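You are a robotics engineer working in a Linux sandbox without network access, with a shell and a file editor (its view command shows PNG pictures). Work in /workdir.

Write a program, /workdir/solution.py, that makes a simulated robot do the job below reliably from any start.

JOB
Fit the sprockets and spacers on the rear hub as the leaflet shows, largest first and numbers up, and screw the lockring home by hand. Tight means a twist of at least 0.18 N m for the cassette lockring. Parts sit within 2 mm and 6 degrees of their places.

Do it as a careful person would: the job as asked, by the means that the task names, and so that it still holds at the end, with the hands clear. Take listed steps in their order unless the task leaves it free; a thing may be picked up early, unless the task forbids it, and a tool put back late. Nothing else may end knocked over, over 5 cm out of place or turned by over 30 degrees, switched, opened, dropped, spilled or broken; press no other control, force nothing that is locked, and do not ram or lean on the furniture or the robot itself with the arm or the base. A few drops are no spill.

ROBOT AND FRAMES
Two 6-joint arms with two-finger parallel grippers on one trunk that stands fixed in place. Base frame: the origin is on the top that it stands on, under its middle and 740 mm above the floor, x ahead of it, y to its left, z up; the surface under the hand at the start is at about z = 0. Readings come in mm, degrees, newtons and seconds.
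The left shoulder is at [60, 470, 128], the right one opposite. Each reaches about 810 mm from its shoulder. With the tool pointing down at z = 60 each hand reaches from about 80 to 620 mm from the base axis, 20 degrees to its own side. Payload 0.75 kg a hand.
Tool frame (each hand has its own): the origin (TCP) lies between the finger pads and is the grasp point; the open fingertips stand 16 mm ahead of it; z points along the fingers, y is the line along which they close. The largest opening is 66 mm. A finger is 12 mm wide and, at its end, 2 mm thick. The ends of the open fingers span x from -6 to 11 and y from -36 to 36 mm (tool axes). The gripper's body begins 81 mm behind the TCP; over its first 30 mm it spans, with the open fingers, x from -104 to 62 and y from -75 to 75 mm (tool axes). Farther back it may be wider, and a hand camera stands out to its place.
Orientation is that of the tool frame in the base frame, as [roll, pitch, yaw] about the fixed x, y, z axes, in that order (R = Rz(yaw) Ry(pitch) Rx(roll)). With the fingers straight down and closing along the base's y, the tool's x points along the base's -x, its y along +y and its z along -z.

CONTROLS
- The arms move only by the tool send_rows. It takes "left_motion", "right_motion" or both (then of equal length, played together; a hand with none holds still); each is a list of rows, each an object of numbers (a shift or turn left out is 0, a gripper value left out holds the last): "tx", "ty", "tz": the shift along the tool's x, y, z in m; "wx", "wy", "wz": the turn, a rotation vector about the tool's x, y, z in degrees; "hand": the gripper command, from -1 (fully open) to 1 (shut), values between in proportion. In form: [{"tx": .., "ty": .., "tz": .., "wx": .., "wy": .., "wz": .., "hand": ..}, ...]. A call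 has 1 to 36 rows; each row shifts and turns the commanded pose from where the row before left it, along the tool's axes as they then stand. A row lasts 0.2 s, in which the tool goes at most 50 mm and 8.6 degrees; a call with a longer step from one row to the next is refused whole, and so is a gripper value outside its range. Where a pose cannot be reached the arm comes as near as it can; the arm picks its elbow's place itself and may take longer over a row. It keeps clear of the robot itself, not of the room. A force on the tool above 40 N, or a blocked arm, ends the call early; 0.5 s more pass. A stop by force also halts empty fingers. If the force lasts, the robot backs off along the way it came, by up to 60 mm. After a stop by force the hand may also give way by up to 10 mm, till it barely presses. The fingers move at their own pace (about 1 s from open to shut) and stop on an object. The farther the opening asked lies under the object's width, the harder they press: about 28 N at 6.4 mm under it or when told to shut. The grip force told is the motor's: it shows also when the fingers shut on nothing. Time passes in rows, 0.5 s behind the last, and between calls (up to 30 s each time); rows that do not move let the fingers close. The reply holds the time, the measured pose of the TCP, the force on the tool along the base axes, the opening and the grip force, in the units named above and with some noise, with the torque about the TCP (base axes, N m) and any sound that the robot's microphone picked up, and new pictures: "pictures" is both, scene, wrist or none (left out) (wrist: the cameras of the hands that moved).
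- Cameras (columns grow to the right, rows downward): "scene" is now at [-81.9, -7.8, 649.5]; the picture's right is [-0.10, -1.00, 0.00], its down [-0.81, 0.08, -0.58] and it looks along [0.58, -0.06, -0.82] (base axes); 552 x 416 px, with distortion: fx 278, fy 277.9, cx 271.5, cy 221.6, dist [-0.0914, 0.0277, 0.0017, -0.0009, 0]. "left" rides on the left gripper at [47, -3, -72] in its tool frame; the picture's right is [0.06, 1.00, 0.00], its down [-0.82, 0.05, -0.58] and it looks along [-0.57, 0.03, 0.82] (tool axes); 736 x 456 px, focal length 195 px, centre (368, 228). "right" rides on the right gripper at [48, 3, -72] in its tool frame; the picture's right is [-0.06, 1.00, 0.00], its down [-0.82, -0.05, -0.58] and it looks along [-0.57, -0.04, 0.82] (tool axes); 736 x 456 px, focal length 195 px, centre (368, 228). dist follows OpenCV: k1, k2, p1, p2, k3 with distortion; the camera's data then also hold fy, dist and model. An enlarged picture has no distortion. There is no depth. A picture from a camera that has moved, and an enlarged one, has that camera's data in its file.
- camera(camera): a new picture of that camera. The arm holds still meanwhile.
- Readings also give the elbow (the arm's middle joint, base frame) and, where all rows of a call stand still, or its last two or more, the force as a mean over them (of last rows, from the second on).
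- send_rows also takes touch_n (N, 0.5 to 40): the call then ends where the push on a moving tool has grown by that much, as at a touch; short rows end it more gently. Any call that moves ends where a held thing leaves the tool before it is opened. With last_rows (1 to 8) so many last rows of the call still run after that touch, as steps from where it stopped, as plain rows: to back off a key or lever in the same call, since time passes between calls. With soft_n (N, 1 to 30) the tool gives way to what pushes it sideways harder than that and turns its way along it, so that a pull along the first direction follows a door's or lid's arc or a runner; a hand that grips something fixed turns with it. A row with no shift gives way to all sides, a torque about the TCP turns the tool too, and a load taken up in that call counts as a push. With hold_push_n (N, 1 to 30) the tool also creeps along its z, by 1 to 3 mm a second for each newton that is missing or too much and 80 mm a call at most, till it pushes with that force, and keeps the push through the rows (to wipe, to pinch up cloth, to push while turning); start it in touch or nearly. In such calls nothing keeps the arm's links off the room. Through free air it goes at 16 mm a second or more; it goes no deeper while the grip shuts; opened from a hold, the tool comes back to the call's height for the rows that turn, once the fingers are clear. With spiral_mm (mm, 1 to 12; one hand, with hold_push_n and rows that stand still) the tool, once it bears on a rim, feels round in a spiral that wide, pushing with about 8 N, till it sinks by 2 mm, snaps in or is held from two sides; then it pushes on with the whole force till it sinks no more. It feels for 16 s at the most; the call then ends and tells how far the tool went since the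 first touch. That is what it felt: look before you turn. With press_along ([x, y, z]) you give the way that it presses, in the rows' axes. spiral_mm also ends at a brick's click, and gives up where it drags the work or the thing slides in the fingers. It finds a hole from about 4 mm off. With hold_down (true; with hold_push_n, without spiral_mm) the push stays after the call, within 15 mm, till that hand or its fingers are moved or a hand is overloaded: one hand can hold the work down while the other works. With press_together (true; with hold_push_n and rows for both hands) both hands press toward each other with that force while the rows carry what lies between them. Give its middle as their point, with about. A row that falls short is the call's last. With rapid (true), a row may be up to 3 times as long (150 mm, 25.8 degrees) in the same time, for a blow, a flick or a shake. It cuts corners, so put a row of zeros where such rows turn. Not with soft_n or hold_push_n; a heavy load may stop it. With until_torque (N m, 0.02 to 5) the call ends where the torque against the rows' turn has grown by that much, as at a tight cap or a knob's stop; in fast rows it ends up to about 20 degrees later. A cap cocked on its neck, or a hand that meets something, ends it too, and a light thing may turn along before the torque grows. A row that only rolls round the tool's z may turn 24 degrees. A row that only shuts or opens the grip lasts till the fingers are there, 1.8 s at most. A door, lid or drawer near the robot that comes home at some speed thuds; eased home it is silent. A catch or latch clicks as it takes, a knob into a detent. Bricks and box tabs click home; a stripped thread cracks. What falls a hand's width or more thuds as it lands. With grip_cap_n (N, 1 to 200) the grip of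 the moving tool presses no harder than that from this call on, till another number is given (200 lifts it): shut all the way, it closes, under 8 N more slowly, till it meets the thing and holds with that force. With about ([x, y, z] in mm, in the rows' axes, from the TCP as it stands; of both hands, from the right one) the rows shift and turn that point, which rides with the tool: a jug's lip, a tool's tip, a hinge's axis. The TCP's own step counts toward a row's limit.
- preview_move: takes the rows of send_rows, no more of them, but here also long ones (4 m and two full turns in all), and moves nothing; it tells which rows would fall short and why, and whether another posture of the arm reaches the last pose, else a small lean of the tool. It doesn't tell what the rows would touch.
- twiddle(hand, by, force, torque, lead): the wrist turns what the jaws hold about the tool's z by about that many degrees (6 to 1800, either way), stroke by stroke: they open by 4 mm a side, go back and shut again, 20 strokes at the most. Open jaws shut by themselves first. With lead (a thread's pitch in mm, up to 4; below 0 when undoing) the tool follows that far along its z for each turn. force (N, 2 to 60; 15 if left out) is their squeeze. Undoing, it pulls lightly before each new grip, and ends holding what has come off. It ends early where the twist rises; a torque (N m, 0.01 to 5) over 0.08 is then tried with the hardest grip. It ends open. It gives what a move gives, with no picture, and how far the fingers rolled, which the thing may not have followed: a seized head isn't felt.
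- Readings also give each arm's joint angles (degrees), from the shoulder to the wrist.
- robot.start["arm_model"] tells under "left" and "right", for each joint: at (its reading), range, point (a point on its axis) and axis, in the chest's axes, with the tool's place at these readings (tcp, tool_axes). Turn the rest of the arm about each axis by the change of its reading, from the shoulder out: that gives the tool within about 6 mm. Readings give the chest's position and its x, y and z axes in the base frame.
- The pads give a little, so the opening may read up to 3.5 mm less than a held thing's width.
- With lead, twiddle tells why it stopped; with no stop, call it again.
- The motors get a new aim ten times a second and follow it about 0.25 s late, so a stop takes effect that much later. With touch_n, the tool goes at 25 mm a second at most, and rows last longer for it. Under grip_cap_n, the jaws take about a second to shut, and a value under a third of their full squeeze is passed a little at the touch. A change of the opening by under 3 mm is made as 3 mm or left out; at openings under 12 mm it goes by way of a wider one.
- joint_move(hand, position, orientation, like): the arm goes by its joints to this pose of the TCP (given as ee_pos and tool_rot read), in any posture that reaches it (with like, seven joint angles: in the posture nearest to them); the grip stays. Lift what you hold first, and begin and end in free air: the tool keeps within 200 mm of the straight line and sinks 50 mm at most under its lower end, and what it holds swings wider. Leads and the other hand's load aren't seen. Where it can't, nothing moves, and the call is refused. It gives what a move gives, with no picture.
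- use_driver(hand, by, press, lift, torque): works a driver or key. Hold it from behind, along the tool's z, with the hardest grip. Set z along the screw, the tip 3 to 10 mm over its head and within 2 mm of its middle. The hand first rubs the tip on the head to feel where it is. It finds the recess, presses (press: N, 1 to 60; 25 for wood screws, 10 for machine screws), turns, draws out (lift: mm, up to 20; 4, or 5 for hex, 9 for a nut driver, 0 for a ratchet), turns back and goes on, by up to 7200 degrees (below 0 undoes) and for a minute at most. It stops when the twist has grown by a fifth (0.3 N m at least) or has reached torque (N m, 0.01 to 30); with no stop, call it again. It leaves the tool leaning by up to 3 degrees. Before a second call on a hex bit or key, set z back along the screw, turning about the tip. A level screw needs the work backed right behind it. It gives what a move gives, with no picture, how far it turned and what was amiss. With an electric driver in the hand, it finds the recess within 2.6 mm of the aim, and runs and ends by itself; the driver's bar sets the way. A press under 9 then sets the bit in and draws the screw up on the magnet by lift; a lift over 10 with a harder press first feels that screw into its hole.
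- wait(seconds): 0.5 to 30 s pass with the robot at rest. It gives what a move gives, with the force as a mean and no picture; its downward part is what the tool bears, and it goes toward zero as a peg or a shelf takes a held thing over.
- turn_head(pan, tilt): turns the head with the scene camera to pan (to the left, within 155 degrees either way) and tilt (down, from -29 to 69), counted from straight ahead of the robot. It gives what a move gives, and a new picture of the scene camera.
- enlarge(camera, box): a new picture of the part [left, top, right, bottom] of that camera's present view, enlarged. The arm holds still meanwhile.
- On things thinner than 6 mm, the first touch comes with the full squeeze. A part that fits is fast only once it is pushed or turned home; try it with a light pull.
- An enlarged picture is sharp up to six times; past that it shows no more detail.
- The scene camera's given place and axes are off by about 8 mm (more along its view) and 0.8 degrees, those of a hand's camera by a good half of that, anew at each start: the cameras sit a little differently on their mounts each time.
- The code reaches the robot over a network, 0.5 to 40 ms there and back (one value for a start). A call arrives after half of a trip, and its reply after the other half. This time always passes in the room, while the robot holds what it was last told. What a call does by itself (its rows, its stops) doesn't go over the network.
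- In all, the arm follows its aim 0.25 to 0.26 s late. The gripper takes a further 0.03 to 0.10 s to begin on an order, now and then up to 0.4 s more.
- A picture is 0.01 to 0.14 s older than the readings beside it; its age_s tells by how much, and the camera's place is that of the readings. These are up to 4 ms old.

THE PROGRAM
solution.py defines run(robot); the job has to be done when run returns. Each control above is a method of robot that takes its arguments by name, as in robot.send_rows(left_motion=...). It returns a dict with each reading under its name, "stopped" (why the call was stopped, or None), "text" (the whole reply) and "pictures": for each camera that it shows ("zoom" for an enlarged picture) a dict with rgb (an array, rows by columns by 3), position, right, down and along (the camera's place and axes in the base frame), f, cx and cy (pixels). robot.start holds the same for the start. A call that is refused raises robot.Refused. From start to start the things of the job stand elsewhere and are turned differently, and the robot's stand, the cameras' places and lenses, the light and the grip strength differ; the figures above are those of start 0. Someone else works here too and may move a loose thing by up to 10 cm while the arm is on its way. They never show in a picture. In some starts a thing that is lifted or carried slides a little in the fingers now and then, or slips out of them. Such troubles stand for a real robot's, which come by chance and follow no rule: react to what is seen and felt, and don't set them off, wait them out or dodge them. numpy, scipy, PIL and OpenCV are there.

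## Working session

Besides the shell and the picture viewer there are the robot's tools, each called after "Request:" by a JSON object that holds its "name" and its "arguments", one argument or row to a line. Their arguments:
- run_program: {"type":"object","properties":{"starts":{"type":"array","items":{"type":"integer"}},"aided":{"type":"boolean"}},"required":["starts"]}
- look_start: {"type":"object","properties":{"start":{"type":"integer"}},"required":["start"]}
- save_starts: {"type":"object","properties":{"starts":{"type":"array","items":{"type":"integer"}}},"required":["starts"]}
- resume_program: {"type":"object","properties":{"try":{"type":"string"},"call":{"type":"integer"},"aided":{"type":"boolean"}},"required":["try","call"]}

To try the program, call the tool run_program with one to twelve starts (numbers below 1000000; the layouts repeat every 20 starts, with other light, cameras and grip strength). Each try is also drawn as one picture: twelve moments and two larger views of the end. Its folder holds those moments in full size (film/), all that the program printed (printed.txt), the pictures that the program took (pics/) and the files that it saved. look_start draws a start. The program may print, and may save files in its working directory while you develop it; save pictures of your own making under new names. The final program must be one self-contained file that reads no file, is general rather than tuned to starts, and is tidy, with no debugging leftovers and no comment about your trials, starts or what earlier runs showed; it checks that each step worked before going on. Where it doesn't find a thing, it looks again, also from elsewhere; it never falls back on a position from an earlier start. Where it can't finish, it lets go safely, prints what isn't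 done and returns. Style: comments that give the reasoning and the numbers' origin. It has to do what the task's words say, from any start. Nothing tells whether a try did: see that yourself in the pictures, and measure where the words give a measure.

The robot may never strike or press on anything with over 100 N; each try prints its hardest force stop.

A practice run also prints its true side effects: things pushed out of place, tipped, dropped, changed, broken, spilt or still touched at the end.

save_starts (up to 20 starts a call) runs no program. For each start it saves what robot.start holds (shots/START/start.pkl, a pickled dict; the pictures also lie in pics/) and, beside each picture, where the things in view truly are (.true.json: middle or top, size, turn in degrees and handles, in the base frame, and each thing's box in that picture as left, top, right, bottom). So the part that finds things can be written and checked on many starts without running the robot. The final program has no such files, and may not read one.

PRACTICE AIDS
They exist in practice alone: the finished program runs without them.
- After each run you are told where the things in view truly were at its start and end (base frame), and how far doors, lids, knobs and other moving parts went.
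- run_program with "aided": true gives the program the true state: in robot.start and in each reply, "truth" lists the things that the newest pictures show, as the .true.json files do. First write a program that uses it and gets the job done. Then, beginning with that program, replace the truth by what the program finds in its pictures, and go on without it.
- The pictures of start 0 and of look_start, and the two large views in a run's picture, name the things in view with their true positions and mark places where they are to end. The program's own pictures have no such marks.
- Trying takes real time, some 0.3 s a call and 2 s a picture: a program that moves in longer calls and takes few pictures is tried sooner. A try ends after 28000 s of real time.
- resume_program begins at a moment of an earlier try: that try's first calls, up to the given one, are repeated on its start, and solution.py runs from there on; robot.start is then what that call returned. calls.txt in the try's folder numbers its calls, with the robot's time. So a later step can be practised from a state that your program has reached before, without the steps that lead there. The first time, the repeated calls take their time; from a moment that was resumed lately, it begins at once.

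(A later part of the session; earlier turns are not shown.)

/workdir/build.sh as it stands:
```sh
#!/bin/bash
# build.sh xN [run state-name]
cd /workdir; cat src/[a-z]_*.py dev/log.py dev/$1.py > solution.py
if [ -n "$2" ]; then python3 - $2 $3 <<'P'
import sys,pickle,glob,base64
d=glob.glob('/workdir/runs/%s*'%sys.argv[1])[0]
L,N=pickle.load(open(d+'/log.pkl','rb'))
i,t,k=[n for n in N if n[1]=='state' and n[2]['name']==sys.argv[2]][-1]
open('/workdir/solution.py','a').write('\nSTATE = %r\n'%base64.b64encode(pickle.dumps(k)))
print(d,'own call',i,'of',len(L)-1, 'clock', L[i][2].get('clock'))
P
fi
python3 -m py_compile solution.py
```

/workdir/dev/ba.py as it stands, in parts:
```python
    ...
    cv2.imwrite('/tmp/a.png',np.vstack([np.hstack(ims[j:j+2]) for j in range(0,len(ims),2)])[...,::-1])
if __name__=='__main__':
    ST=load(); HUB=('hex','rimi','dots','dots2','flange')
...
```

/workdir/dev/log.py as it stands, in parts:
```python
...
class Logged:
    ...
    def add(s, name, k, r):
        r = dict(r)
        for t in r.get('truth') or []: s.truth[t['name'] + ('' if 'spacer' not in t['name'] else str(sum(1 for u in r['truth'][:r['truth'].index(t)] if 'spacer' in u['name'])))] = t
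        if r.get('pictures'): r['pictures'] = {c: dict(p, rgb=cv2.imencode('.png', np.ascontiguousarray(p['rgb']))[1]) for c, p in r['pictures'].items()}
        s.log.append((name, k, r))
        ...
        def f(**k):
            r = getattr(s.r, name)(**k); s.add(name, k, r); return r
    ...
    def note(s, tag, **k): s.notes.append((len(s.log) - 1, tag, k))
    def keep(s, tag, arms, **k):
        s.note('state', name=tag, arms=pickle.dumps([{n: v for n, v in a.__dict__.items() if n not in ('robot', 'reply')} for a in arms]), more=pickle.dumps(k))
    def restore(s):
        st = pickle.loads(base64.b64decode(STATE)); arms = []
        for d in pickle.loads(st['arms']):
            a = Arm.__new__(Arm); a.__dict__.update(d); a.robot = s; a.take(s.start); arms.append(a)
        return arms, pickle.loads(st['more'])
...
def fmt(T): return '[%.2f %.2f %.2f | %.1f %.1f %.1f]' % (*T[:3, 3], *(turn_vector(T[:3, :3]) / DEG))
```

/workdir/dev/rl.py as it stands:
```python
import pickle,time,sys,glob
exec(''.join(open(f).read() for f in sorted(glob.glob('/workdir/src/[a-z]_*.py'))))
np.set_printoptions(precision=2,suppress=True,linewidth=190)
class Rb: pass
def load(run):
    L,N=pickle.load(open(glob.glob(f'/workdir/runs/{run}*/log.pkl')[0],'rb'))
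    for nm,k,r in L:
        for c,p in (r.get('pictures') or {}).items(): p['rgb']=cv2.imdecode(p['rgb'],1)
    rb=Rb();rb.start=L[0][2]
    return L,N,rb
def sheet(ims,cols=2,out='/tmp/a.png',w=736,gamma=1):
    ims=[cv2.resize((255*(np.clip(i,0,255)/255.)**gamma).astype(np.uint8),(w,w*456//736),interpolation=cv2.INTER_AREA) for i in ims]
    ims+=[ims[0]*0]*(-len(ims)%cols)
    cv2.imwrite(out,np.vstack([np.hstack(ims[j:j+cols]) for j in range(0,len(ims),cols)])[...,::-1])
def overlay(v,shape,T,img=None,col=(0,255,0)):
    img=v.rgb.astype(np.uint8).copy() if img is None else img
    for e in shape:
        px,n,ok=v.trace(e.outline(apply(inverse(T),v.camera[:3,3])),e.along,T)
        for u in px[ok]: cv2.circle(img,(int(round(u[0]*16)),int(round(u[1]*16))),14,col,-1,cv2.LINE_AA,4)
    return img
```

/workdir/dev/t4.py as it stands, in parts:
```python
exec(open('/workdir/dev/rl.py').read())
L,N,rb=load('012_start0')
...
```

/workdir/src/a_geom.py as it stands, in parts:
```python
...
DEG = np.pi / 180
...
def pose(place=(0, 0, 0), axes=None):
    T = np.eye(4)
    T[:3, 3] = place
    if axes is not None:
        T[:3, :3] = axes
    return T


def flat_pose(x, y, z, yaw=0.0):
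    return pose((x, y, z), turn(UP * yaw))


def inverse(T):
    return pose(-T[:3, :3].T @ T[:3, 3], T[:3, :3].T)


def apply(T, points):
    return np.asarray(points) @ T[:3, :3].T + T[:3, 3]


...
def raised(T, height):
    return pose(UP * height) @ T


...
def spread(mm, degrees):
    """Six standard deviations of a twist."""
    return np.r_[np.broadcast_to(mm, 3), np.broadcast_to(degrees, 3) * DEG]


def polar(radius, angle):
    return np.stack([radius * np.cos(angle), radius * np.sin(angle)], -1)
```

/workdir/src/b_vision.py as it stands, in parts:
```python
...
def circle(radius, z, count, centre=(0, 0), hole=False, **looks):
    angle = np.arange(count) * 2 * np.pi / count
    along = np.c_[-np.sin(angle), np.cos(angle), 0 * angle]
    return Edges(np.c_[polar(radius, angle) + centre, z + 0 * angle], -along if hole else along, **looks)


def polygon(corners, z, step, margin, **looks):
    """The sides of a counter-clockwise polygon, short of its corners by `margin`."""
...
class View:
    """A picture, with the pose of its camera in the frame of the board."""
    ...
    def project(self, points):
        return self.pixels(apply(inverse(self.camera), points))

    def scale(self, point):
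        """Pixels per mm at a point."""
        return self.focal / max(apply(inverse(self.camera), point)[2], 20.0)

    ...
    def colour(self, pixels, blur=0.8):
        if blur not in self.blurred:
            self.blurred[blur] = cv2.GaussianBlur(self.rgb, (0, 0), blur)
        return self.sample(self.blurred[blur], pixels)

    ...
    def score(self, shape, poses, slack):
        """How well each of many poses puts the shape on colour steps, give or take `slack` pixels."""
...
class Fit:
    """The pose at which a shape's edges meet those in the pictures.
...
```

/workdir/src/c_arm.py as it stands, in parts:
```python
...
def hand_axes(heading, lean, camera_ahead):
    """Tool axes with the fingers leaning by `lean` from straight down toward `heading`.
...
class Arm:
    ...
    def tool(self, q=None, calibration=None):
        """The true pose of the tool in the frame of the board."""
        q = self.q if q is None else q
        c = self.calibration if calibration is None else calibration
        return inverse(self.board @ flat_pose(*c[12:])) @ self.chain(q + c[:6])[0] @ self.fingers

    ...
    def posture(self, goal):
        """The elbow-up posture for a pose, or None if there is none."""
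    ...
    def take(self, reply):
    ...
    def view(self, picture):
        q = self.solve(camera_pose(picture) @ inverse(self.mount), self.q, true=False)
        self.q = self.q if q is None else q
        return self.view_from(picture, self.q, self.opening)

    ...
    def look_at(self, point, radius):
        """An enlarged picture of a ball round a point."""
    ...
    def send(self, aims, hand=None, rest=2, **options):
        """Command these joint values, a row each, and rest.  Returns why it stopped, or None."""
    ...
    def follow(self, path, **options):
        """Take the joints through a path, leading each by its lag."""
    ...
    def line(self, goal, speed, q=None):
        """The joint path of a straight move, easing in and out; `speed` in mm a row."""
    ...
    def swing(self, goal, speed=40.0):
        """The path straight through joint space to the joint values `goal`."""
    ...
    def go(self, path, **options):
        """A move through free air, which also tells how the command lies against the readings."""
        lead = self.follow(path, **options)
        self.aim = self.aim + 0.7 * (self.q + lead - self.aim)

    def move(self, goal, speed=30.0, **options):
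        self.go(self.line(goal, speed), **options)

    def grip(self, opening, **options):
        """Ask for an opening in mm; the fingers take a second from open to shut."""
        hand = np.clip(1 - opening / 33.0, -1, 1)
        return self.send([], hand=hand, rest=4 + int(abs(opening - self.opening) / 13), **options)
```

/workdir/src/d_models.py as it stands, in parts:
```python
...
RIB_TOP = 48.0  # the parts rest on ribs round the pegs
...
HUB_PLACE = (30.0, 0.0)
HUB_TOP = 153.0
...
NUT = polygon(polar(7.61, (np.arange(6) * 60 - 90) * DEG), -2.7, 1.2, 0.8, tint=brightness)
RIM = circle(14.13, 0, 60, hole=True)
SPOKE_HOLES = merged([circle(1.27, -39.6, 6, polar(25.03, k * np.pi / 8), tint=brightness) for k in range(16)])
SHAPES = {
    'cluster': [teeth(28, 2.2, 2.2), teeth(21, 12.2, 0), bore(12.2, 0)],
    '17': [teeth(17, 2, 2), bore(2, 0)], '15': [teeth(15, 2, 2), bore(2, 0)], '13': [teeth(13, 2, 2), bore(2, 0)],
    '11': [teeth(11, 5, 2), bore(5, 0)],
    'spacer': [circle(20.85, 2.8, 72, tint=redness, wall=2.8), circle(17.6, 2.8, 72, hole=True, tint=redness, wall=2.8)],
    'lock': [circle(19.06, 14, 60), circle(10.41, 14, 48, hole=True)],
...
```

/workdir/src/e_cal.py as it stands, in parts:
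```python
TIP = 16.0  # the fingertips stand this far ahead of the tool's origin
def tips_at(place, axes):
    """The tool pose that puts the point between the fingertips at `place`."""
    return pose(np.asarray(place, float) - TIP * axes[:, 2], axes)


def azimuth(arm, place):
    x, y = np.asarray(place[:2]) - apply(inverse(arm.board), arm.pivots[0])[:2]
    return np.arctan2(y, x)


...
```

```bash
cd /workdir && cat > src/f_work.py <<'E'


HUB = [NUT, RIM, SPOKE_HOLES]


def locate(view, shape, guess, span, turns):
    """Fit a level shape near `guess`, first trying shifts up to `span` mm and these turns."""
    steps = np.arange(-span, span + 0.1, 1.0)
    poses = np.array([flat_pose(x, y, 0) @ guess @ flat_pose(0, 0, 0, a * DEG)
                      for x in steps for y in steps for a in turns])
    best = poses[view.score(shape, poses, max(1.5, 0.6 * view.scale(guess[:3, 3]))).argmax()]
    return Fit([(view, shape)], best, spread((3, 3, 0.7), (0.5, 0.5, 5)), (1.2, 0.7, 0.4, 0.4))


def gripping(point, axes, depth=5.0):
    """The tool pose that has the pads at `point`, `depth` mm behind the fingertips."""
    return pose(np.asarray(point, float) - axes @ [3.0, 0, TIP - depth], axes)


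def settle(arm, goal, across=0.8, along=1.2, speed=30.0, tries=4):
    for _ in range(tries):
        arm.move(goal, speed)
        miss = apply(arm.tool(), (0, 0, TIP)) - apply(goal, (0, 0, TIP))
        print('   settle', miss)
        if np.linalg.norm(miss[:2]) < across and abs(miss[2]) < along:
            return True
    return False
E
cat > dev/x4.py <<'E'
def spy(a, point, r=45):
    return a.look_at(point, r)
def experiment(robot):
    (L, R), _ = robot.restore()
    for a in (L, R): a.take(robot.wait(seconds=0.5))
    a = R
    axes = hand_axes(azimuth(a, HUB_PLACE) - 25 * DEG, 28 * DEG, True)
    name, peg, z = '15', (-65, -115), 1.0
    shape = SHAPES[name]
    T = flat_pose(*peg, RIB_TOP)
    a.go(a.swing(a.posture(gripping((*peg, 100), axes))))
    a.move(gripping((*peg, 75), axes))
    v = a.look_at(T[:3, 3], 42); f = locate(v, shape, T, 4, (-6, -3, 0, 3, 6)); T = f.pose
    print('located', fmt(T), f.found, f.share); robot.note('fit', cam=v.camera, poses=[(name, T)])
    G = gripping(apply(T, (0, 0, z)), axes)
    settle(a, raised(G, 12), 0.7, 3)
    settle(a, G, 1.0, 1.5, 10)
    a.grip(0, grip_cap_n=200); print('grip', a.opening, a.reply['right_gripper_force'], fmt(a.tool()), a.force)
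    v = a.look_at(T[:3, 3], 42); f = Fit([(v, shape)], T, spread(2, 4), (2, 1.2, .7, .4, .4)); print('gripped', fmt(f.pose), f.found, f.share); robot.note('fit', cam=v.camera, poses=[(name, f.pose)])
    held = inverse(a.tool()) @ f.pose
    a.move(raised(a.tool(), 25), 10)
    a.move(raised(a.tool(), 105))
    v = a.look_at((a.tool() @ held)[:3, 3], 42); f = Fit([(v, shape)], a.tool() @ held, spread(2, 4), (2, 1.2, .7, .4, .4)); print('lifted', fmt(f.pose), f.found, f.share, a.opening); robot.note('fit', cam=v.camera, poses=[(name, f.pose)])
    print(fmt(held)); held = inverse(a.tool()) @ f.pose; print(fmt(held))
    hub = flat_pose(*HUB_PLACE, HUB_TOP)
    a.move(raised(hub, 20) @ inverse(held))
    a.move(raised(hub, 8) @ inverse(held), 10)
    L.go(L.swing(L.posture(tips_at((-10, 70, 175), hand_axes(-65 * DEG, 45 * DEG, False)))))
    spy(L, hub[:3, 3])
    robot.keep('hover', (L, R), held=held)
    v = a.look_at((a.tool() @ held)[:3, 3], 42); f = Fit([(v, shape)], a.tool() @ held, spread(2, 4), (2, 1.2, .7, .4, .4)); held = inverse(a.tool()) @ f.pose; print(fmt(held))
    robot.note('fit', cam=v.camera, poses=[(name, f.pose)])
    g = locate(v, HUB[:2], hub, 3, (0,)); print('hub', fmt(g.pose), g.found, g.share); robot.note('fit', cam=v.camera, poses=[('hub', g.pose)])
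E
./build.sh x4 012_start4 cal; tail -3 runs/012_start4/calls.txt
```

```text
/workdir/runs/012_start4 own call 32 of 32 clock 82.0
30 75.0 s send_rows
31 75.0 s camera
32 82.0 s send_rows
```

```bash
cd /workdir && sed -i 's/a = Arm.__new__(Arm); a.__dict__.update(d)/a = Arm.__new__(Arm); a.fingers = np.eye(4); a.__dict__.update(d)/' dev/log.py && ./build.sh x4 012_start4 cal
cat > dev/show.py <<'E'
exec(open('/workdir/dev/rl.py').read())
L,N,rb=load(sys.argv[1])
zs=[i for i,(nm,k,r) in enumerate(L) if r.get('pictures') and i]
sel=eval('zs[%s]'%sys.argv[2]) if len(sys.argv)>2 else zs
w=int(sys.argv[3]) if len(sys.argv)>3 else 500
ims=[]
SH=dict(SHAPES,hub=HUB)
for i in sel:
    for p in L[i][2]['pictures'].values():
        img=(255*(p['rgb']/255.)**.7).astype(np.uint8).copy()
        for j,t,k in N:
            if j==i and t=='fit':
                v=View(p,k['cam'])
                for nm,T in k['poses']: overlay(v,SH[nm],T,img,(255,0,255) if nm=='hub' else (0,255,0))
        cv2.putText(img,str(i),(5,30),0,1,(255,0,0),2);ims.append(img)
sheet(ims,cols=min(len(ims),max(1,1500//w)),w=w)
E
```

```text
/workdir/runs/012_start4 own call 32 of 32 clock 82.0
```

Request:
{"name": "resume_program", "arguments": {
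  "try": "012_start4",
  "call": 32,
  "aided": true
}}

```text
start 4: the program ran to its end; ended at 112 s after 18 calls; force stops 0; side effects: cs is still touched; picture: runs/013_start4/film.png
truly, at the start (base frame, mm): sprocket cluster middle [285.0, 195.0, 54.0], turned -90.0 degrees; spacer ring middle [160.0, 245.0, 50.0], turned -90.0 degrees; seventeen-tooth sprocket middle [300.0, -195.0, 49.0], turned -90.0 degrees; spacer ring middle [160.0, 177.0, 50.0], turned -90.0 degrees; fifteen-tooth sprocket middle [175.0, -95.0, 49.0], turned -90.0 degrees; spacer ring middle [160.0, 109.0, 50.0], turned -90.0 degrees; thirteen-tooth sprocket middle [295.0, -90.0, 49.0], turned -90.0 degrees; collared sprocket middle [175.0, -190.0, 51.0], turned -90.0 degrees; cassette lockring middle [158.0, 20.0, 37.0], turned -90.0 degrees; rear hub middle [270.0, 20.0, 92.0], turned -90.0 degrees; cassette work board middle [240.0, 20.0, 26.0], turned -90.0 degrees; cassette leaflet middle [517.0, 79.0, 133.0], turned -85.0 degrees
truly, at the end (base frame, mm): sprocket cluster middle [285.0, 195.0, 54.0], turned -90.0 degrees; spacer ring middle [160.0, 245.0, 50.0], turned -90.0 degrees; seventeen-tooth sprocket middle [300.0, -195.0, 49.0], turned -90.0 degrees; spacer ring middle [160.0, 177.0, 50.0], turned -90.0 degrees; fifteen-tooth sprocket middle [269.0, 19.0, 160.0], turned -90.0 degrees; spacer ring middle [160.0, 109.0, 50.0], turned -90.0 degrees; thirteen-tooth sprocket middle [295.0, -90.0, 49.0], turned -90.0 degrees; collared sprocket middle [175.0, -190.0, 51.0], turned -90.0 degrees; cassette lockring middle [158.0, 20.0, 37.0], turned -90.0 degrees; rear hub middle [270.0, 20.0, 92.0], turned -90.0 degrees; cassette work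 board middle [240.0, 20.0, 26.0], turned -90.0 degrees; cassette leaflet middle [517.0, 79.0, 133.0], turned -85.0 degrees
located [-64.79 -114.27 49.40 | -0.0 0.1 0.0] 197 0.9516908212560387
   settle [-0.11 -0.19 -1.6 ]
   settle [0.56 0.43 0.18]
grip 61.8 32.8 [-69.96 -118.81 58.79 | -155.6 -57.6 -38.7] [-0.7 -0.1  6.4]
gripped [-64.75 -114.14 48.95 | 0.1 -0.1 0.0] 178 0.9222797927461139
lifted [-64.68 -115.69 176.50 | -0.3 0.0 0.2] 154 0.7979274611398963 61.8
[1.64 0.18 12.33 | 155.8 57.5 38.4]
[1.63 0.16 12.29 | 155.5 57.3 38.3]
[1.70 0.21 12.25 | 155.6 57.5 39.6]
hub [29.97 -1.08 153.08 | 0.0 0.0 0.6] 21 0.21875
```

```bash
cd /workdir && python3 dev/show.py 013 : 736
```

```text
(no output)
```

View /tmp/a.png

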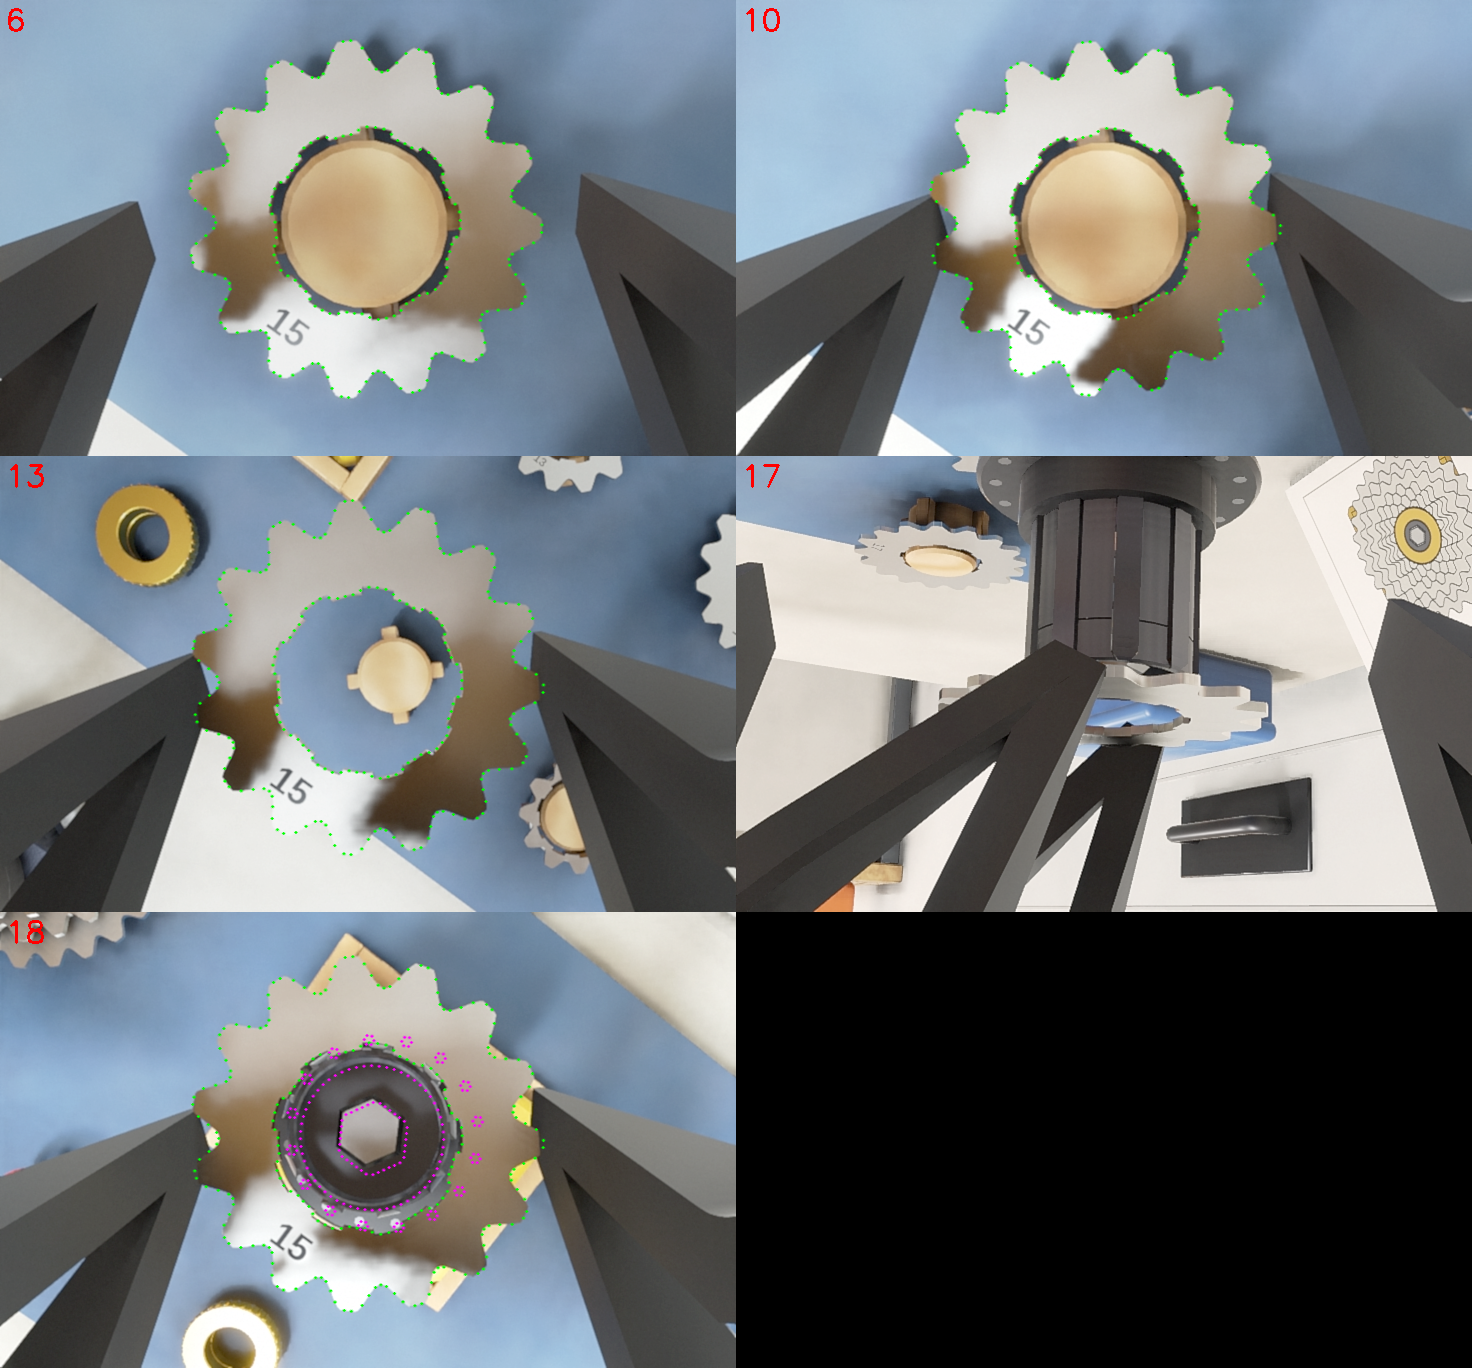

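```bash
cd /workdir && cat > /tmp/m.py <<'E'
exec(open('/workdir/dev/rl.py').read())
L,N,rb=load('013')
p=L[18][2]['pictures']['zoom'];print(p['f'])
a=p['rgb'][110:340,255:485];b=L[17][2]['pictures']['zoom']['rgb'][20:250,255:485]
im=np.hstack([cv2.resize((255*(x/255.)**.55).astype(np.uint8),None,fx=3.5,fy=3.5,interpolation=cv2.INTER_CUBIC) for x in(a,b[::-1,::-1])])
cv2.imwrite('/tmp/a.png',im[...,::-1])
for i,t,k in N:
    if t=='fit':print(i,k['cam'][:3,3],k['poses'][0][1][:3,3])
E
python3 /tmp/m.py
```

```text
566.8
6 [ -58.47 -122.93  179.9 ] [ -64.79 -114.27   49.4 ]
10 [ -57.4  -120.49  155.17] [ -64.75 -114.14   48.95]
13 [ -56.7  -121.99  282.64] [ -64.68 -115.69  176.5 ]
18 [ 37.58  -7.1  265.41] [ 29.69  -0.96 159.32]
18 [ 37.58  -7.1  265.41] [ 29.97  -1.08 153.08]
```

View /tmp/a.png

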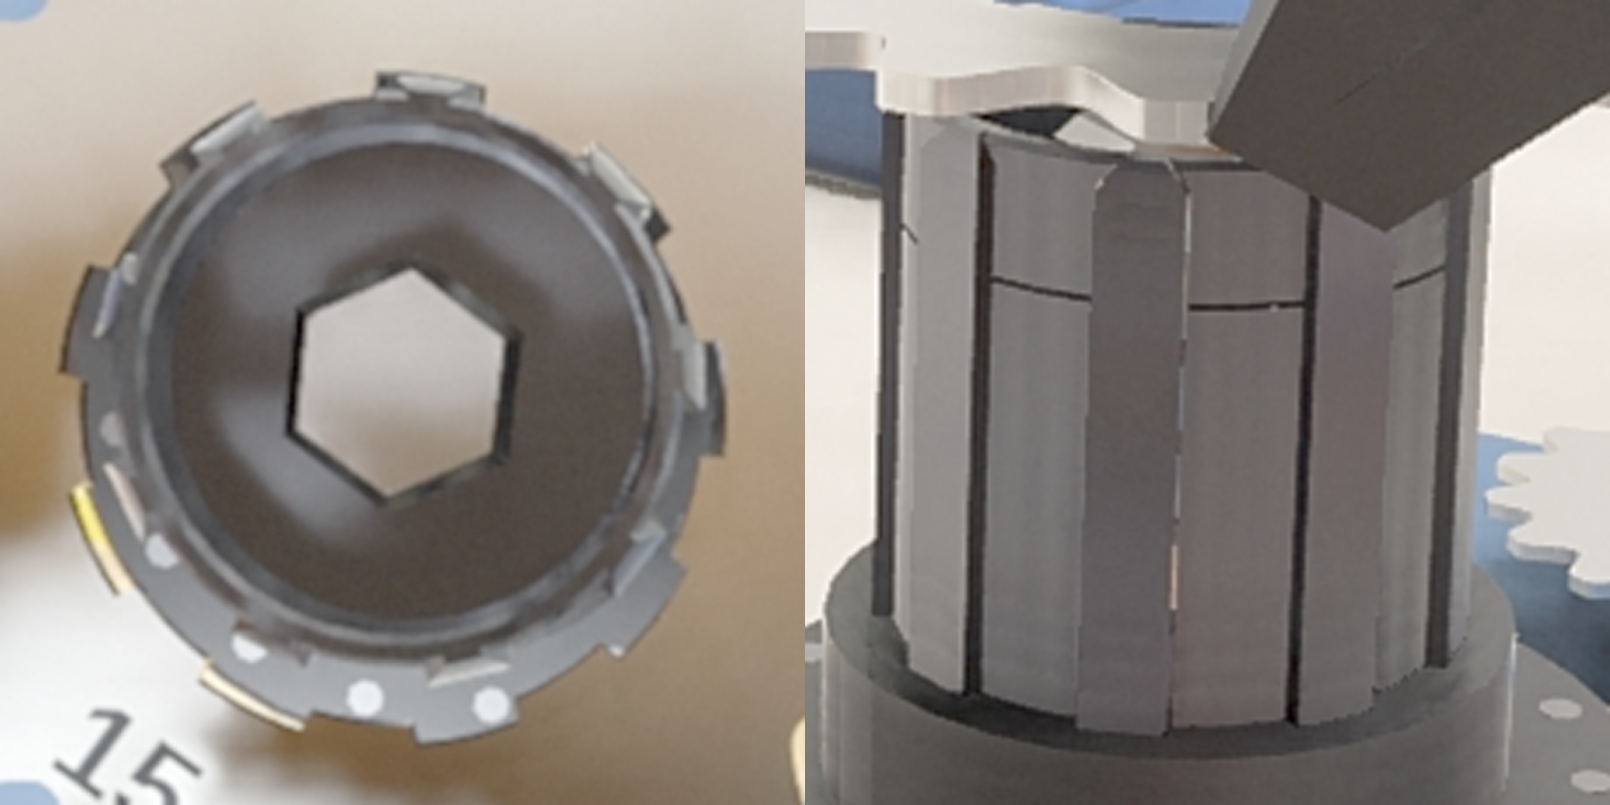

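```bash
cd /workdir && cat > dev/hubprof.py <<'E'
exec(open('/workdir/dev/rl.py').read())
def prof(v,T,kind,z):
    r=np.arange(5,8,.05) if kind=='hex' else np.arange(12.5,17.5,.05)
    if kind=='hex':
        a=np.repeat(np.arange(6)*60*DEG,9);t=np.tile(np.linspace(-2.5,2.5,9),6)
    else: a=np.arange(90)*4*DEG;t=0*a
    P=polar(r[None,:],a[:,None])+polar(t,a+np.pi/2)[:,None];P=np.dstack([P,z+0*P[...,0]])
    c=v.colour(v.project(apply(T,P)));g=np.linalg.norm(np.gradient(c,axis=1),axis=2)
    return r,np.sqrt(g)
if __name__=='__main__':
    L,N,rb=load('013');k=[k for i,t,k in N if t=='fit'][-1];v=View(L[18][2]['pictures']['zoom'],k['cam'])
    for kind,z in(('hex',-2),('c',0)):
        S=[(np.var(prof(v,flat_pose(x,y,153),kind,z)[1].mean(0)),x,y) for x in np.arange(28.5,31,.1) for y in np.arange(-2,1.5,.1)]
        s,x,y=max(S);print(kind,x,y);r,g=prof(v,flat_pose(x,y,153),kind,z);m=g.mean(0)
        print([(round(r[i],2),round(m[i],2)) for i in range(1,len(r)-1) if m[i]>m[i-1] and m[i]>m[i+1]])
E
python3 dev/hubprof.py
```

```text
hex 30.70000000000003 0.30000000000000204
[(np.float64(5.65), np.float32(3.95)), (np.float64(6.5), np.float32(1.69)), (np.float64(7.5), np.float32(0.55)), (np.float64(7.85), np.float32(0.52))]
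c 30.50000000000003 0.5000000000000022
[(np.float64(12.75), np.float32(0.68)), (np.float64(13.05), np.float32(0.73)), (np.float64(14.05), np.float32(2.05)), (np.float64(14.6), np.float32(1.95)), (np.float64(15.85), np.float32(2.31)), (np.float64(16.3), np.float32(2.04)), (np.float64(16.9), np.float32(1.85)), (np.float64(17.35), np.float32(1.42))]
```

```bash
cd /workdir && python3 - <<'E'
s=open('src/d_models.py').read()
a=s.index('NUT = ');b=s.index('SPOKE_HOLES')
s=s[:a]+'''def hexagon(apothem, z, **looks):
    return polygon(polar(apothem / np.cos(30 * DEG), (np.arange(6) * 60 - 90) * DEG), z, 0.8, 0.8, **looks)


NUT = [hexagon(5.65, -2.0), hexagon(6.52, -2.7)]
RIM = [circle(radius, 0, 40) for radius in (14.05, 14.6)]
'''+s[b:]
open('src/d_models.py','w').write(s)
s=open('src/f_work.py').read()
s=s.replace("HUB = [NUT, RIM, SPOKE_HOLES]\n",'''HUB = NUT + RIM


def find_hub(view, guess, span):
    for step in (0.3, 0.08):
        steps = np.arange(-span, span + 0.01, step)
        poses = np.array([flat_pose(x, y, 0) @ guess for x in steps for y in steps])
        merit = view.score(HUB, poses, 1.0)
        guess, span = poses[merit.argmax()], 0.4
    return Fit([(view, HUB)], guess, spread((0.3, 0.3, 0.1), (0.01, 0.01, 1)), (0.3, 0.3))
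''')
open('src/f_work.py','w').write(s)
E
cat > dev/x5.py <<'E'
def measure(robot, a, name, held, hub):
    v = a.look_at((a.tool() @ held)[:3, 3], 42); f = Fit([(v, SHAPES[name])], a.tool() @ held, spread(2, 4), (2, 1.2, .7, .4, .4)); held = inverse(a.tool()) @ f.pose
    g = find_hub(v, hub, 2.4); robot.note('fit', cam=v.camera, poses=[(name, f.pose), ('hub', g.pose)])
    print(' seen', fmt(inverse(g.pose) @ f.pose), 'hub', fmt(g.pose), 'share %.2f %.2f' % (f.share, g.share), 'held', fmt(held))
    return held, flat_pose(*g.pose[:2, 3], HUB_TOP)
def experiment(robot):
    (L, R), k = robot.restore(); held = k['held']
    a = R; name = '15'; hub = flat_pose(*HUB_PLACE, HUB_TOP)
    for off in ((0, 0), (1, 0), (0, -1), (-1.6, 0), (0, 1.6)):
        held, hub = measure(robot, a, name, held, hub)
        print('TARGET', off)
        for z in (6, 4, 3):
            a.move(flat_pose(*off, z) @ hub @ inverse(held), 10); print('  align', fmt(inverse(hub) @ a.tool() @ held))
        for i in range(14):
            aim = a.aim.copy(); aim[1] += 0.1 * DEG
            a.send([aim], rest=1); rel = inverse(hub) @ a.tool() @ held
            print('  down', fmt(rel), a.force, '%.2f' % ((a.aim - a.q)[1] / DEG))
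            if rel[2, 3] < -4: break
        held, hub = measure(robot, a, name, held, hub)
        a.look_at(hub[:3, 3], 30) if 0 else L.look_at(hub[:3, 3], 40)
        a.follow(a.line(raised(a.tool(), 9 - rel[2, 3]), 5))
E
./build.sh x5 013 hover; grep -c . runs/013_start4/calls.txt; tail -3 runs/013_start4/calls.txt
```

```text
/workdir/runs/013_start4 own call 17 of 18 clock None
50
48 111.8 s send_rows
49 111.8 s enlarge
50 111.8 s enlarge
```

Request:
{"name": "resume_program", "arguments": {
  "try": "013_start4",
  "call": 48,
  "aided": true
}}

```text
start 4: the program ran to its end; ended at 201 s after 103 calls; force stops 0; side effects: cs is still touched; picture: runs/014_start4/film.png
truly, at the start (base frame, mm): sprocket cluster middle [285.0, 195.0, 54.0], turned -90.0 degrees; spacer ring middle [160.0, 245.0, 50.0], turned -90.0 degrees; seventeen-tooth sprocket middle [300.0, -195.0, 49.0], turned -90.0 degrees; spacer ring middle [160.0, 177.0, 50.0], turned -90.0 degrees; fifteen-tooth sprocket middle [175.0, -95.0, 49.0], turned -90.0 degrees; spacer ring middle [160.0, 109.0, 50.0], turned -90.0 degrees; thirteen-tooth sprocket middle [295.0, -90.0, 49.0], turned -90.0 degrees; collared sprocket middle [175.0, -190.0, 51.0], turned -90.0 degrees; cassette lockring middle [158.0, 20.0, 37.0], turned -90.0 degrees; rear hub middle [270.0, 20.0, 92.0], turned -90.0 degrees; cassette work board middle [240.0, 20.0, 26.0], turned -90.0 degrees; cassette leaflet middle [517.0, 79.0, 133.0], turned -85.0 degrees
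truly, at the end (base frame, mm): sprocket cluster middle [285.0, 195.0, 54.0], turned -90.0 degrees; spacer ring middle [160.0, 245.0, 50.0], turned -90.0 degrees; seventeen-tooth sprocket middle [300.0, -195.0, 49.0], turned -90.0 degrees; spacer ring middle [160.0, 177.0, 50.0], turned -90.0 degrees; fifteen-tooth sprocket middle [270.0, 21.0, 160.0], turned -90.0 degrees; spacer ring middle [160.0, 109.0, 50.0], turned -90.0 degrees; collared sprocket middle [175.0, -190.0, 51.0], turned -90.0 degrees; cassette lockring middle [158.0, 20.0, 37.0], turned -90.0 degrees; rear hub middle [270.0, 20.0, 92.0], turned -90.0 degrees; cassette work board middle [240.0, 20.0, 26.0], turned -90.0 degrees; cassette leaflet middle [517.0, 79.0, 133.0], turned -85.0 degrees
| -0.0 -0.0 -0.0] share 0.86 0.64 held [1.90 0.21 12.07 | 160.1 59.1 29.0]
TARGET (-1.6, 0)
  align [-1.97 -0.39 6.47 | -0.1 0.0 0.0]
  align [-0.51 1.32 6.50 | 0.5 -0.1 0.1]
  align [-1.57 0.50 2.97 | -0.1 0.1 0.1]
  down [-3.37 1.17 1.36 | -0.1 0.2 0.1] [0.7 0.6 1.6] 0.54
  down [-3.18 1.07 0.67 | -0.1 0.2 0.2] [0.6 4.8 6.8] 0.65
  down [-3.20 1.14 0.66 | -0.2 -0.2 0.1] [0.4 1.2 3.2] 0.75
  down [-3.18 1.12 0.66 | -0.3 -0.2 0.1] [-0.4 -2.4  3.8] 0.82
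  down [-3.18 1.12 0.66 | -0.3 -0.2 0.1] [-1.5 -3.5  2.7] 0.92
  down [-3.19 1.12 0.66 | -0.3 -0.2 0.1] [-0.4 -2.3  5. ] 1.02
  down [-3.19 1.13 0.66 | -0.3 -0.2 0.2] [-1.  -3.7  6.2] 1.13
  down [-3.19 1.23 0.66 | -0.3 -0.2 0.2] [ 0.1 -2.8  7.7] 1.21
  down [-3.19 1.23 0.66 | -0.3 -0.2 0.2] [-1.6 -2.5  7.6] 1.31
  down [-3.20 1.24 0.66 | -0.3 -0.2 0.3] [-0.1 -1.8  8.3] 1.43
  down [-3.10 1.34 0.66 | -0.3 -0.2 0.3] [-3.1 -7.3  7.2] 1.50
  down [-3.11 1.33 0.56 | -0.4 -0.2 0.4] [-2.6 -7.5  8. ] 1.52
  down [-3.11 1.43 0.56 | -0.4 -0.2 0.4] [-4.7 -9.3 10.5] 1.60
  down [-3.01 1.53 0.56 | -0.4 -0.2 0.4] [-3.1 -8.2  9.4] 1.67
 seen [-3.22 1.62 0.79 | -0.6 -0.2 0.3] hub [31.01 0.21 153.01 | -0.0 0.0 0.1] share 0.94 0.68 held [1.84 0.18 12.21 | 160.1 59.0 29.0]
 seen [-3.84 -0.55 5.96 | -1.2 0.1 0.3] hub [31.11 0.23 153.01 | 0.0 -0.0 0.0] share 0.93 0.66 held [1.83 0.20 12.24 | 160.3 59.1 28.9]
TARGET (0, 1.6)
  align [-1.45 1.39 6.46 | -0.2 -0.2 -0.0]
  align [-0.36 1.73 4.98 | 0.1 -0.1 -0.1]
  align [-0.35 1.61 2.08 | 0.1 -0.1 -0.0]
  down [-0.54 1.62 1.09 | 0.1 -0.1 0.1] [2.1 5.9 3.1] 0.15
  down [-0.26 1.04 0.69 | 0.1 0.4 0.2] [-2.3 -4.6 -1.5] 0.21
  down [-0.26 1.04 0.69 | 0.1 0.4 0.2] [-0.3  0.6  2. ] 0.31
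  down [-0.46 0.49 0.58 | -0.1 0.3 0.1] [-1.1 -5.2  0.4] 0.40
  down [-0.46 0.49 0.58 | -0.1 0.3 0.1] [-0.8 -4.8  1.1] 0.50
  down [-0.36 0.69 0.58 | -0.1 0.3 0.1] [0.8 1.2 5.1] 0.55
  down [-0.34 0.71 0.58 | -0.1 0.2 0.2] [-1.9 -3.   4.6] 0.72
  down [-0.33 0.79 0.58 | -0.1 0.2 0.2] [-1.5 -1.9  6.6] 0.76
  down [-0.24 0.80 0.58 | -0.1 0.2 0.1] [-1.6 -6.9  2.5] 0.88
  down [-0.23 0.79 0.48 | -0.1 0.2 0.0] [-3.1 -8.6  3. ] 0.96
  down [-0.25 0.74 0.46 | -0.3 0.3 0.1] [-3.8 -9.3  5. ] 0.89
  down [-0.25 0.84 0.46 | -0.3 0.3 0.1] [-2.5 -8.7  5.6] 0.97
  down [-0.25 0.84 0.36 | -0.3 0.3 0.1] [-2.4 -5.9  9.3] 1.07
  down [-0.24 0.83 0.36 | -0.4 0.2 0.1] [ -4.3 -10.7   8.5] 1.14
 seen [-0.16 0.64 0.73 | -0.9 0.5 -0.1] hub [30.81 0.38 153.01 | 0.0 0.0 0.2] share 0.90 0.62 held [1.82 0.20 12.21 | 160.0 58.9 29.2]
```

```bash
cd /workdir && cat runs/014*/printed.txt
```

```text
 seen [-1.00 -1.31 6.42 | -0.3 1.1 -0.1] hub [30.77 0.15 153.00 | -0.0 -0.0 -0.0] share 0.85 0.66 held [1.70 0.21 12.25 | 155.6 57.5 39.8]
TARGET (0, 0)
  align [-1.26 -0.09 6.46 | -0.1 0.1 0.4]
  align [0.28 -0.62 4.48 | 0.1 0.1 -0.1]
  align [-0.19 -0.33 4.48 | 0.2 0.1 -0.3]
  down [-0.48 0.47 3.28 | 0.2 0.1 -0.2] [0.2 1.2 4.1] 0.59
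  down [-0.48 0.46 2.88 | 0.2 0.1 -0.2] [0.5 1.2 2.2] 0.68
  down [-0.47 0.75 1.58 | 0.2 0.1 -0.2] [1.4 0.5 2. ] 0.68
  down [-0.27 0.86 1.09 | 0.2 0.1 -0.1] [0.4 0.6 2.5] 0.75
  down [-0.32 0.38 0.67 | -0.2 -0.2 -0.0] [-2.2 -6.3  1.2] 0.77
  down [-0.32 0.48 0.67 | -0.2 -0.2 -0.0] [-2.3 -7.1  3.4] 0.85
  down [-0.22 0.58 0.67 | -0.2 -0.2 -0.0] [-2.8 -7.   2.8] 0.93
  down [-0.21 0.77 0.57 | -0.3 -0.3 0.0] [-2.1 -4.   5. ] 0.97
  down [-0.20 0.75 0.57 | -0.3 -0.3 -0.0] [-3.6 -8.9  5.3] 1.04
  down [-0.12 0.75 0.56 | -0.4 -0.3 -0.0] [-3.7 -9.2  8. ] 1.09
  down [-0.11 0.84 0.56 | -0.4 -0.3 0.0] [ -4.2 -13.3   6.9] 1.15
  down [-0.10 0.82 0.56 | -0.5 -0.4 -0.0] [-3.3 -6.9  9.6] 1.21
  down [-0.10 0.92 0.56 | -0.5 -0.4 -0.0] [-2.8 -6.7 11.5] 1.30
  down [-0.31 0.91 0.45 | -0.6 -0.4 0.1] [ -4.1 -12.    8.9] 1.34
 seen [-0.49 0.56 0.76 | -0.8 -0.6 0.0] hub [30.85 0.62 153.01 | -0.0 -0.0 -0.0] share 0.88 0.57 held [1.70 0.21 12.21 | 155.6 57.4 39.4]
 seen [0.17 1.33 9.02 | -1.0 -0.8 -0.1] hub [30.89 0.24 153.01 | -0.0 -0.0 -0.1] share 0.82 0.66 held [1.68 0.19 12.23 | 155.6 57.4 39.1]
TARGET (1, 0)
  align [0.65 2.90 7.17 | -0.1 -0.4 -0.1]
  align [1.45 0.30 1.58 | -0.1 -0.0 0.3]
  align [1.31 -0.43 1.66 | -0.3 0.1 0.2]
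  down [0.83 0.42 2.18 | 0.1 0.1 0.2] [ 1.6  6.6 -1.3] -0.47
  down [0.61 0.22 2.27 | 0.0 0.2 0.2] [ 1.4  5.8 -1.5] -0.37
  down [0.62 0.43 2.58 | 0.1 0.1 0.1] [ 1.2  6.8 -0.6] -0.23
  down [0.62 -0.30 2.47 | -0.1 0.1 0.1] [ 0.8  1.8 -1.7] -0.10
  down [0.55 -0.21 2.67 | 0.0 0.0 0.0] [ 1.2  1.8 -1.7] 0.02
  down [0.55 -0.20 2.77 | 0.0 0.0 0.0] [ 1.7  3.  -0.6] 0.12
  down [0.69 0.32 3.29 | 0.2 -0.1 -0.0] [2.  4.7 1.4] 0.25
  down [0.69 0.32 3.29 | 0.2 -0.1 -0.0] [0.7 3.6 1.2] 0.35
  down [-0.45 -0.85 2.86 | -0.2 -0.0 -0.1] [-0.7 -4.3 -3. ] 0.48
  down [-0.46 -0.73 2.96 | -0.1 0.0 -0.0] [-0.5 -3.1 -0.2] 0.60
  down [-0.46 -0.63 3.06 | -0.1 0.0 -0.0] [ 0.1 -3.3 -1.4] 0.68
  down [-0.25 0.20 3.17 | 0.0 0.0 0.0] [1.3 1.  1.2] 0.71
  down [-0.24 0.19 3.07 | -0.0 0.0 -0.1] [ 0.1 -0.3  1.1] 0.78
  down [-0.34 0.18 2.97 | -0.0 0.0 -0.1] [0.6 0.4 1.1] 0.89
 seen [-0.45 -0.09 3.39 | -0.1 0.2 -0.2] hub [30.67 0.58 152.99 | -0.0 -0.0 0.1] share 0.87 0.49 held [1.67 0.18 12.25 | 155.6 57.5 39.2]
 seen [-1.60 -1.94 5.57 | -0.8 0.6 -0.3] hub [30.85 0.39 153.00 | -0.0 -0.0 0.1] share 0.85 0.70 held [1.71 0.20 12.19 | 155.6 57.4 39.3]
TARGET (0, -1)
  align [-0.20 -1.33 7.82 | 0.0 0.1 -0.2]
  align [-0.57 -1.23 5.14 | 0.2 0.1 -0.2]
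  align [-0.77 -1.44 2.25 | 0.1 0.0 0.2]
  down [-0.56 -1.55 1.85 | 0.0 -0.1 0.3] [-0.3 -2.2  1.9] 0.74
  down [-0.44 -1.48 1.65 | 0.0 -0.1 0.1] [1.3 1.3 2.5] 0.77
  down [-0.45 -1.37 1.25 | 0.0 -0.1 0.2] [0.1 0.7 2.5] 0.85
  down [-0.45 -1.38 0.75 | 0.0 -0.1 0.2] [0.1 1.1 3.2] 0.94
  down [-0.45 -1.30 0.74 | -0.1 -0.0 0.1] [-2.8 -6.6  1.2] 0.94
  down [-0.45 -1.30 0.84 | -0.1 -0.0 0.1] [-0.6 -5.5  1.7] 1.04
  down [-0.37 -1.22 0.63 | -0.2 -0.0 0.2] [-2.9 -7.2  3.5] 1.05
  down [-0.37 -1.12 0.63 | -0.2 -0.0 0.2] [-2.1 -4.4  5.4] 1.13
  down [-0.34 -1.01 0.64 | -0.2 -0.1 0.2] [-1.6 -6.1  5.1] 1.25
  down [-0.26 -0.92 0.23 | -0.2 -0.0 0.2] [-1.7 -4.   6. ] 1.27
  down [-0.26 -0.82 0.03 | -0.2 -0.0 0.2] [-3.3 -5.8  7. ] 1.35
  down [0.62 -0.25 -5.60 | -0.7 0.1 0.1] [0.1 0.4 0.2] 0.79
 seen [0.43 -0.26 -5.34 | 4.4 -5.4 0.1] hub [30.65 0.45 152.99 | -0.0 -0.0 0.0] share 0.76 0.58 held [1.90 0.20 12.18 | 160.2 59.1 29.5]
 seen [0.14 -0.30 7.35 | 3.9 -5.4 0.1] hub [30.91 0.27 153.01 | -0.0 -0.0 -0.0] share 0.86 0.64 held [1.90 0.21 12.07 | 160.1 59.1 29.0]
TARGET (-1.6, 0)
  align [-1.97 -0.39 6.47 | -0.1 0.0 0.0]
  align [-0.51 1.32 6.50 | 0.5 -0.1 0.1]
  align [-1.57 0.50 2.97 | -0.1 0.1 0.1]
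  down [-3.37 1.17 1.36 | -0.1 0.2 0.1] [0.7 0.6 1.6] 0.54
  down [-3.18 1.07 0.67 | -0.1 0.2 0.2] [0.6 4.8 6.8] 0.65
  down [-3.20 1.14 0.66 | -0.2 -0.2 0.1] [0.4 1.2 3.2] 0.75
  down [-3.18 1.12 0.66 | -0.3 -0.2 0.1] [-0.4 -2.4  3.8] 0.82
  down [-3.18 1.12 0.66 | -0.3 -0.2 0.1] [-1.5 -3.5  2.7] 0.92
  down [-3.19 1.12 0.66 | -0.3 -0.2 0.1] [-0.4 -2.3  5. ] 1.02
  down [-3.19 1.13 0.66 | -0.3 -0.2 0.2] [-1.  -3.7  6.2] 1.13
  down [-3.19 1.23 0.66 | -0.3 -0.2 0.2] [ 0.1 -2.8  7.7] 1.21
  down [-3.19 1.23 0.66 | -0.3 -0.2 0.2] [-1.6 -2.5  7.6] 1.31
  down [-3.20 1.24 0.66 | -0.3 -0.2 0.3] [-0.1 -1.8  8.3] 1.43
  down [-3.10 1.34 0.66 | -0.3 -0.2 0.3] [-3.1 -7.3  7.2] 1.50
  down [-3.11 1.33 0.56 | -0.4 -0.2 0.4] [-2.6 -7.5  8. ] 1.52
  down [-3.11 1.43 0.56 | -0.4 -0.2 0.4] [-4.7 -9.3 10.5] 1.60
  down [-3.01 1.53 0.56 | -0.4 -0.2 0.4] [-3.1 -8.2  9.4] 1.67
 seen [-3.22 1.62 0.79 | -0.6 -0.2 0.3] hub [31.01 0.21 153.01 | -0.0 0.0 0.1] share 0.94 0.68 held [1.84 0.18 12.21 | 160.1 59.0 29.0]
 seen [-3.84 -0.55 5.96 | -1.2 0.1 0.3] hub [31.11 0.23 153.01 | 0.0 -0.0 0.0] share 0.93 0.66 held [1.83 0.20 12.24 | 160.3 59.1 28.9]
TARGET (0, 1.6)
  align [-1.45 1.39 6.46 | -0.2 -0.2 -0.0]
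  align [-0.36 1.73 4.98 | 0.1 -0.1 -0.1]
  align [-0.35 1.61 2.08 | 0.1 -0.1 -0.0]
  down [-0.54 1.62 1.09 | 0.1 -0.1 0.1] [2.1 5.9 3.1] 0.15
  down [-0.26 1.04 0.69 | 0.1 0.4 0.2] [-2.3 -4.6 -1.5] 0.21
  down [-0.26 1.04 0.69 | 0.1 0.4 0.2] [-0.3  0.6  2. ] 0.31
  down [-0.46 0.49 0.58 | -0.1 0.3 0.1] [-1.1 -5.2  0.4] 0.40
  down [-0.46 0.49 0.58 | -0.1 0.3 0.1] [-0.8 -4.8  1.1] 0.50
  down [-0.36 0.69 0.58 | -0.1 0.3 0.1] [0.8 1.2 5.1] 0.55
  down [-0.34 0.71 0.58 | -0.1 0.2 0.2] [-1.9 -3.   4.6] 0.72
  down [-0.33 0.79 0.58 | -0.1 0.2 0.2] [-1.5 -1.9  6.6] 0.76
  down [-0.24 0.80 0.58 | -0.1 0.2 0.1] [-1.6 -6.9  2.5] 0.88
  down [-0.23 0.79 0.48 | -0.1 0.2 0.0] [-3.1 -8.6  3. ] 0.96
  down [-0.25 0.74 0.46 | -0.3 0.3 0.1] [-3.8 -9.3  5. ] 0.89
  down [-0.25 0.84 0.46 | -0.3 0.3 0.1] [-2.5 -8.7  5.6] 0.97
  down [-0.25 0.84 0.36 | -0.3 0.3 0.1] [-2.4 -5.9  9.3] 1.07
  down [-0.24 0.83 0.36 | -0.4 0.2 0.1] [ -4.3 -10.7   8.5] 1.14
 seen [-0.16 0.64 0.73 | -0.9 0.5 -0.1] hub [30.81 0.38 153.01 | 0.0 0.0 0.2] share 0.90 0.62 held [1.82 0.20 12.21 | 160.0 58.9 29.2]
```

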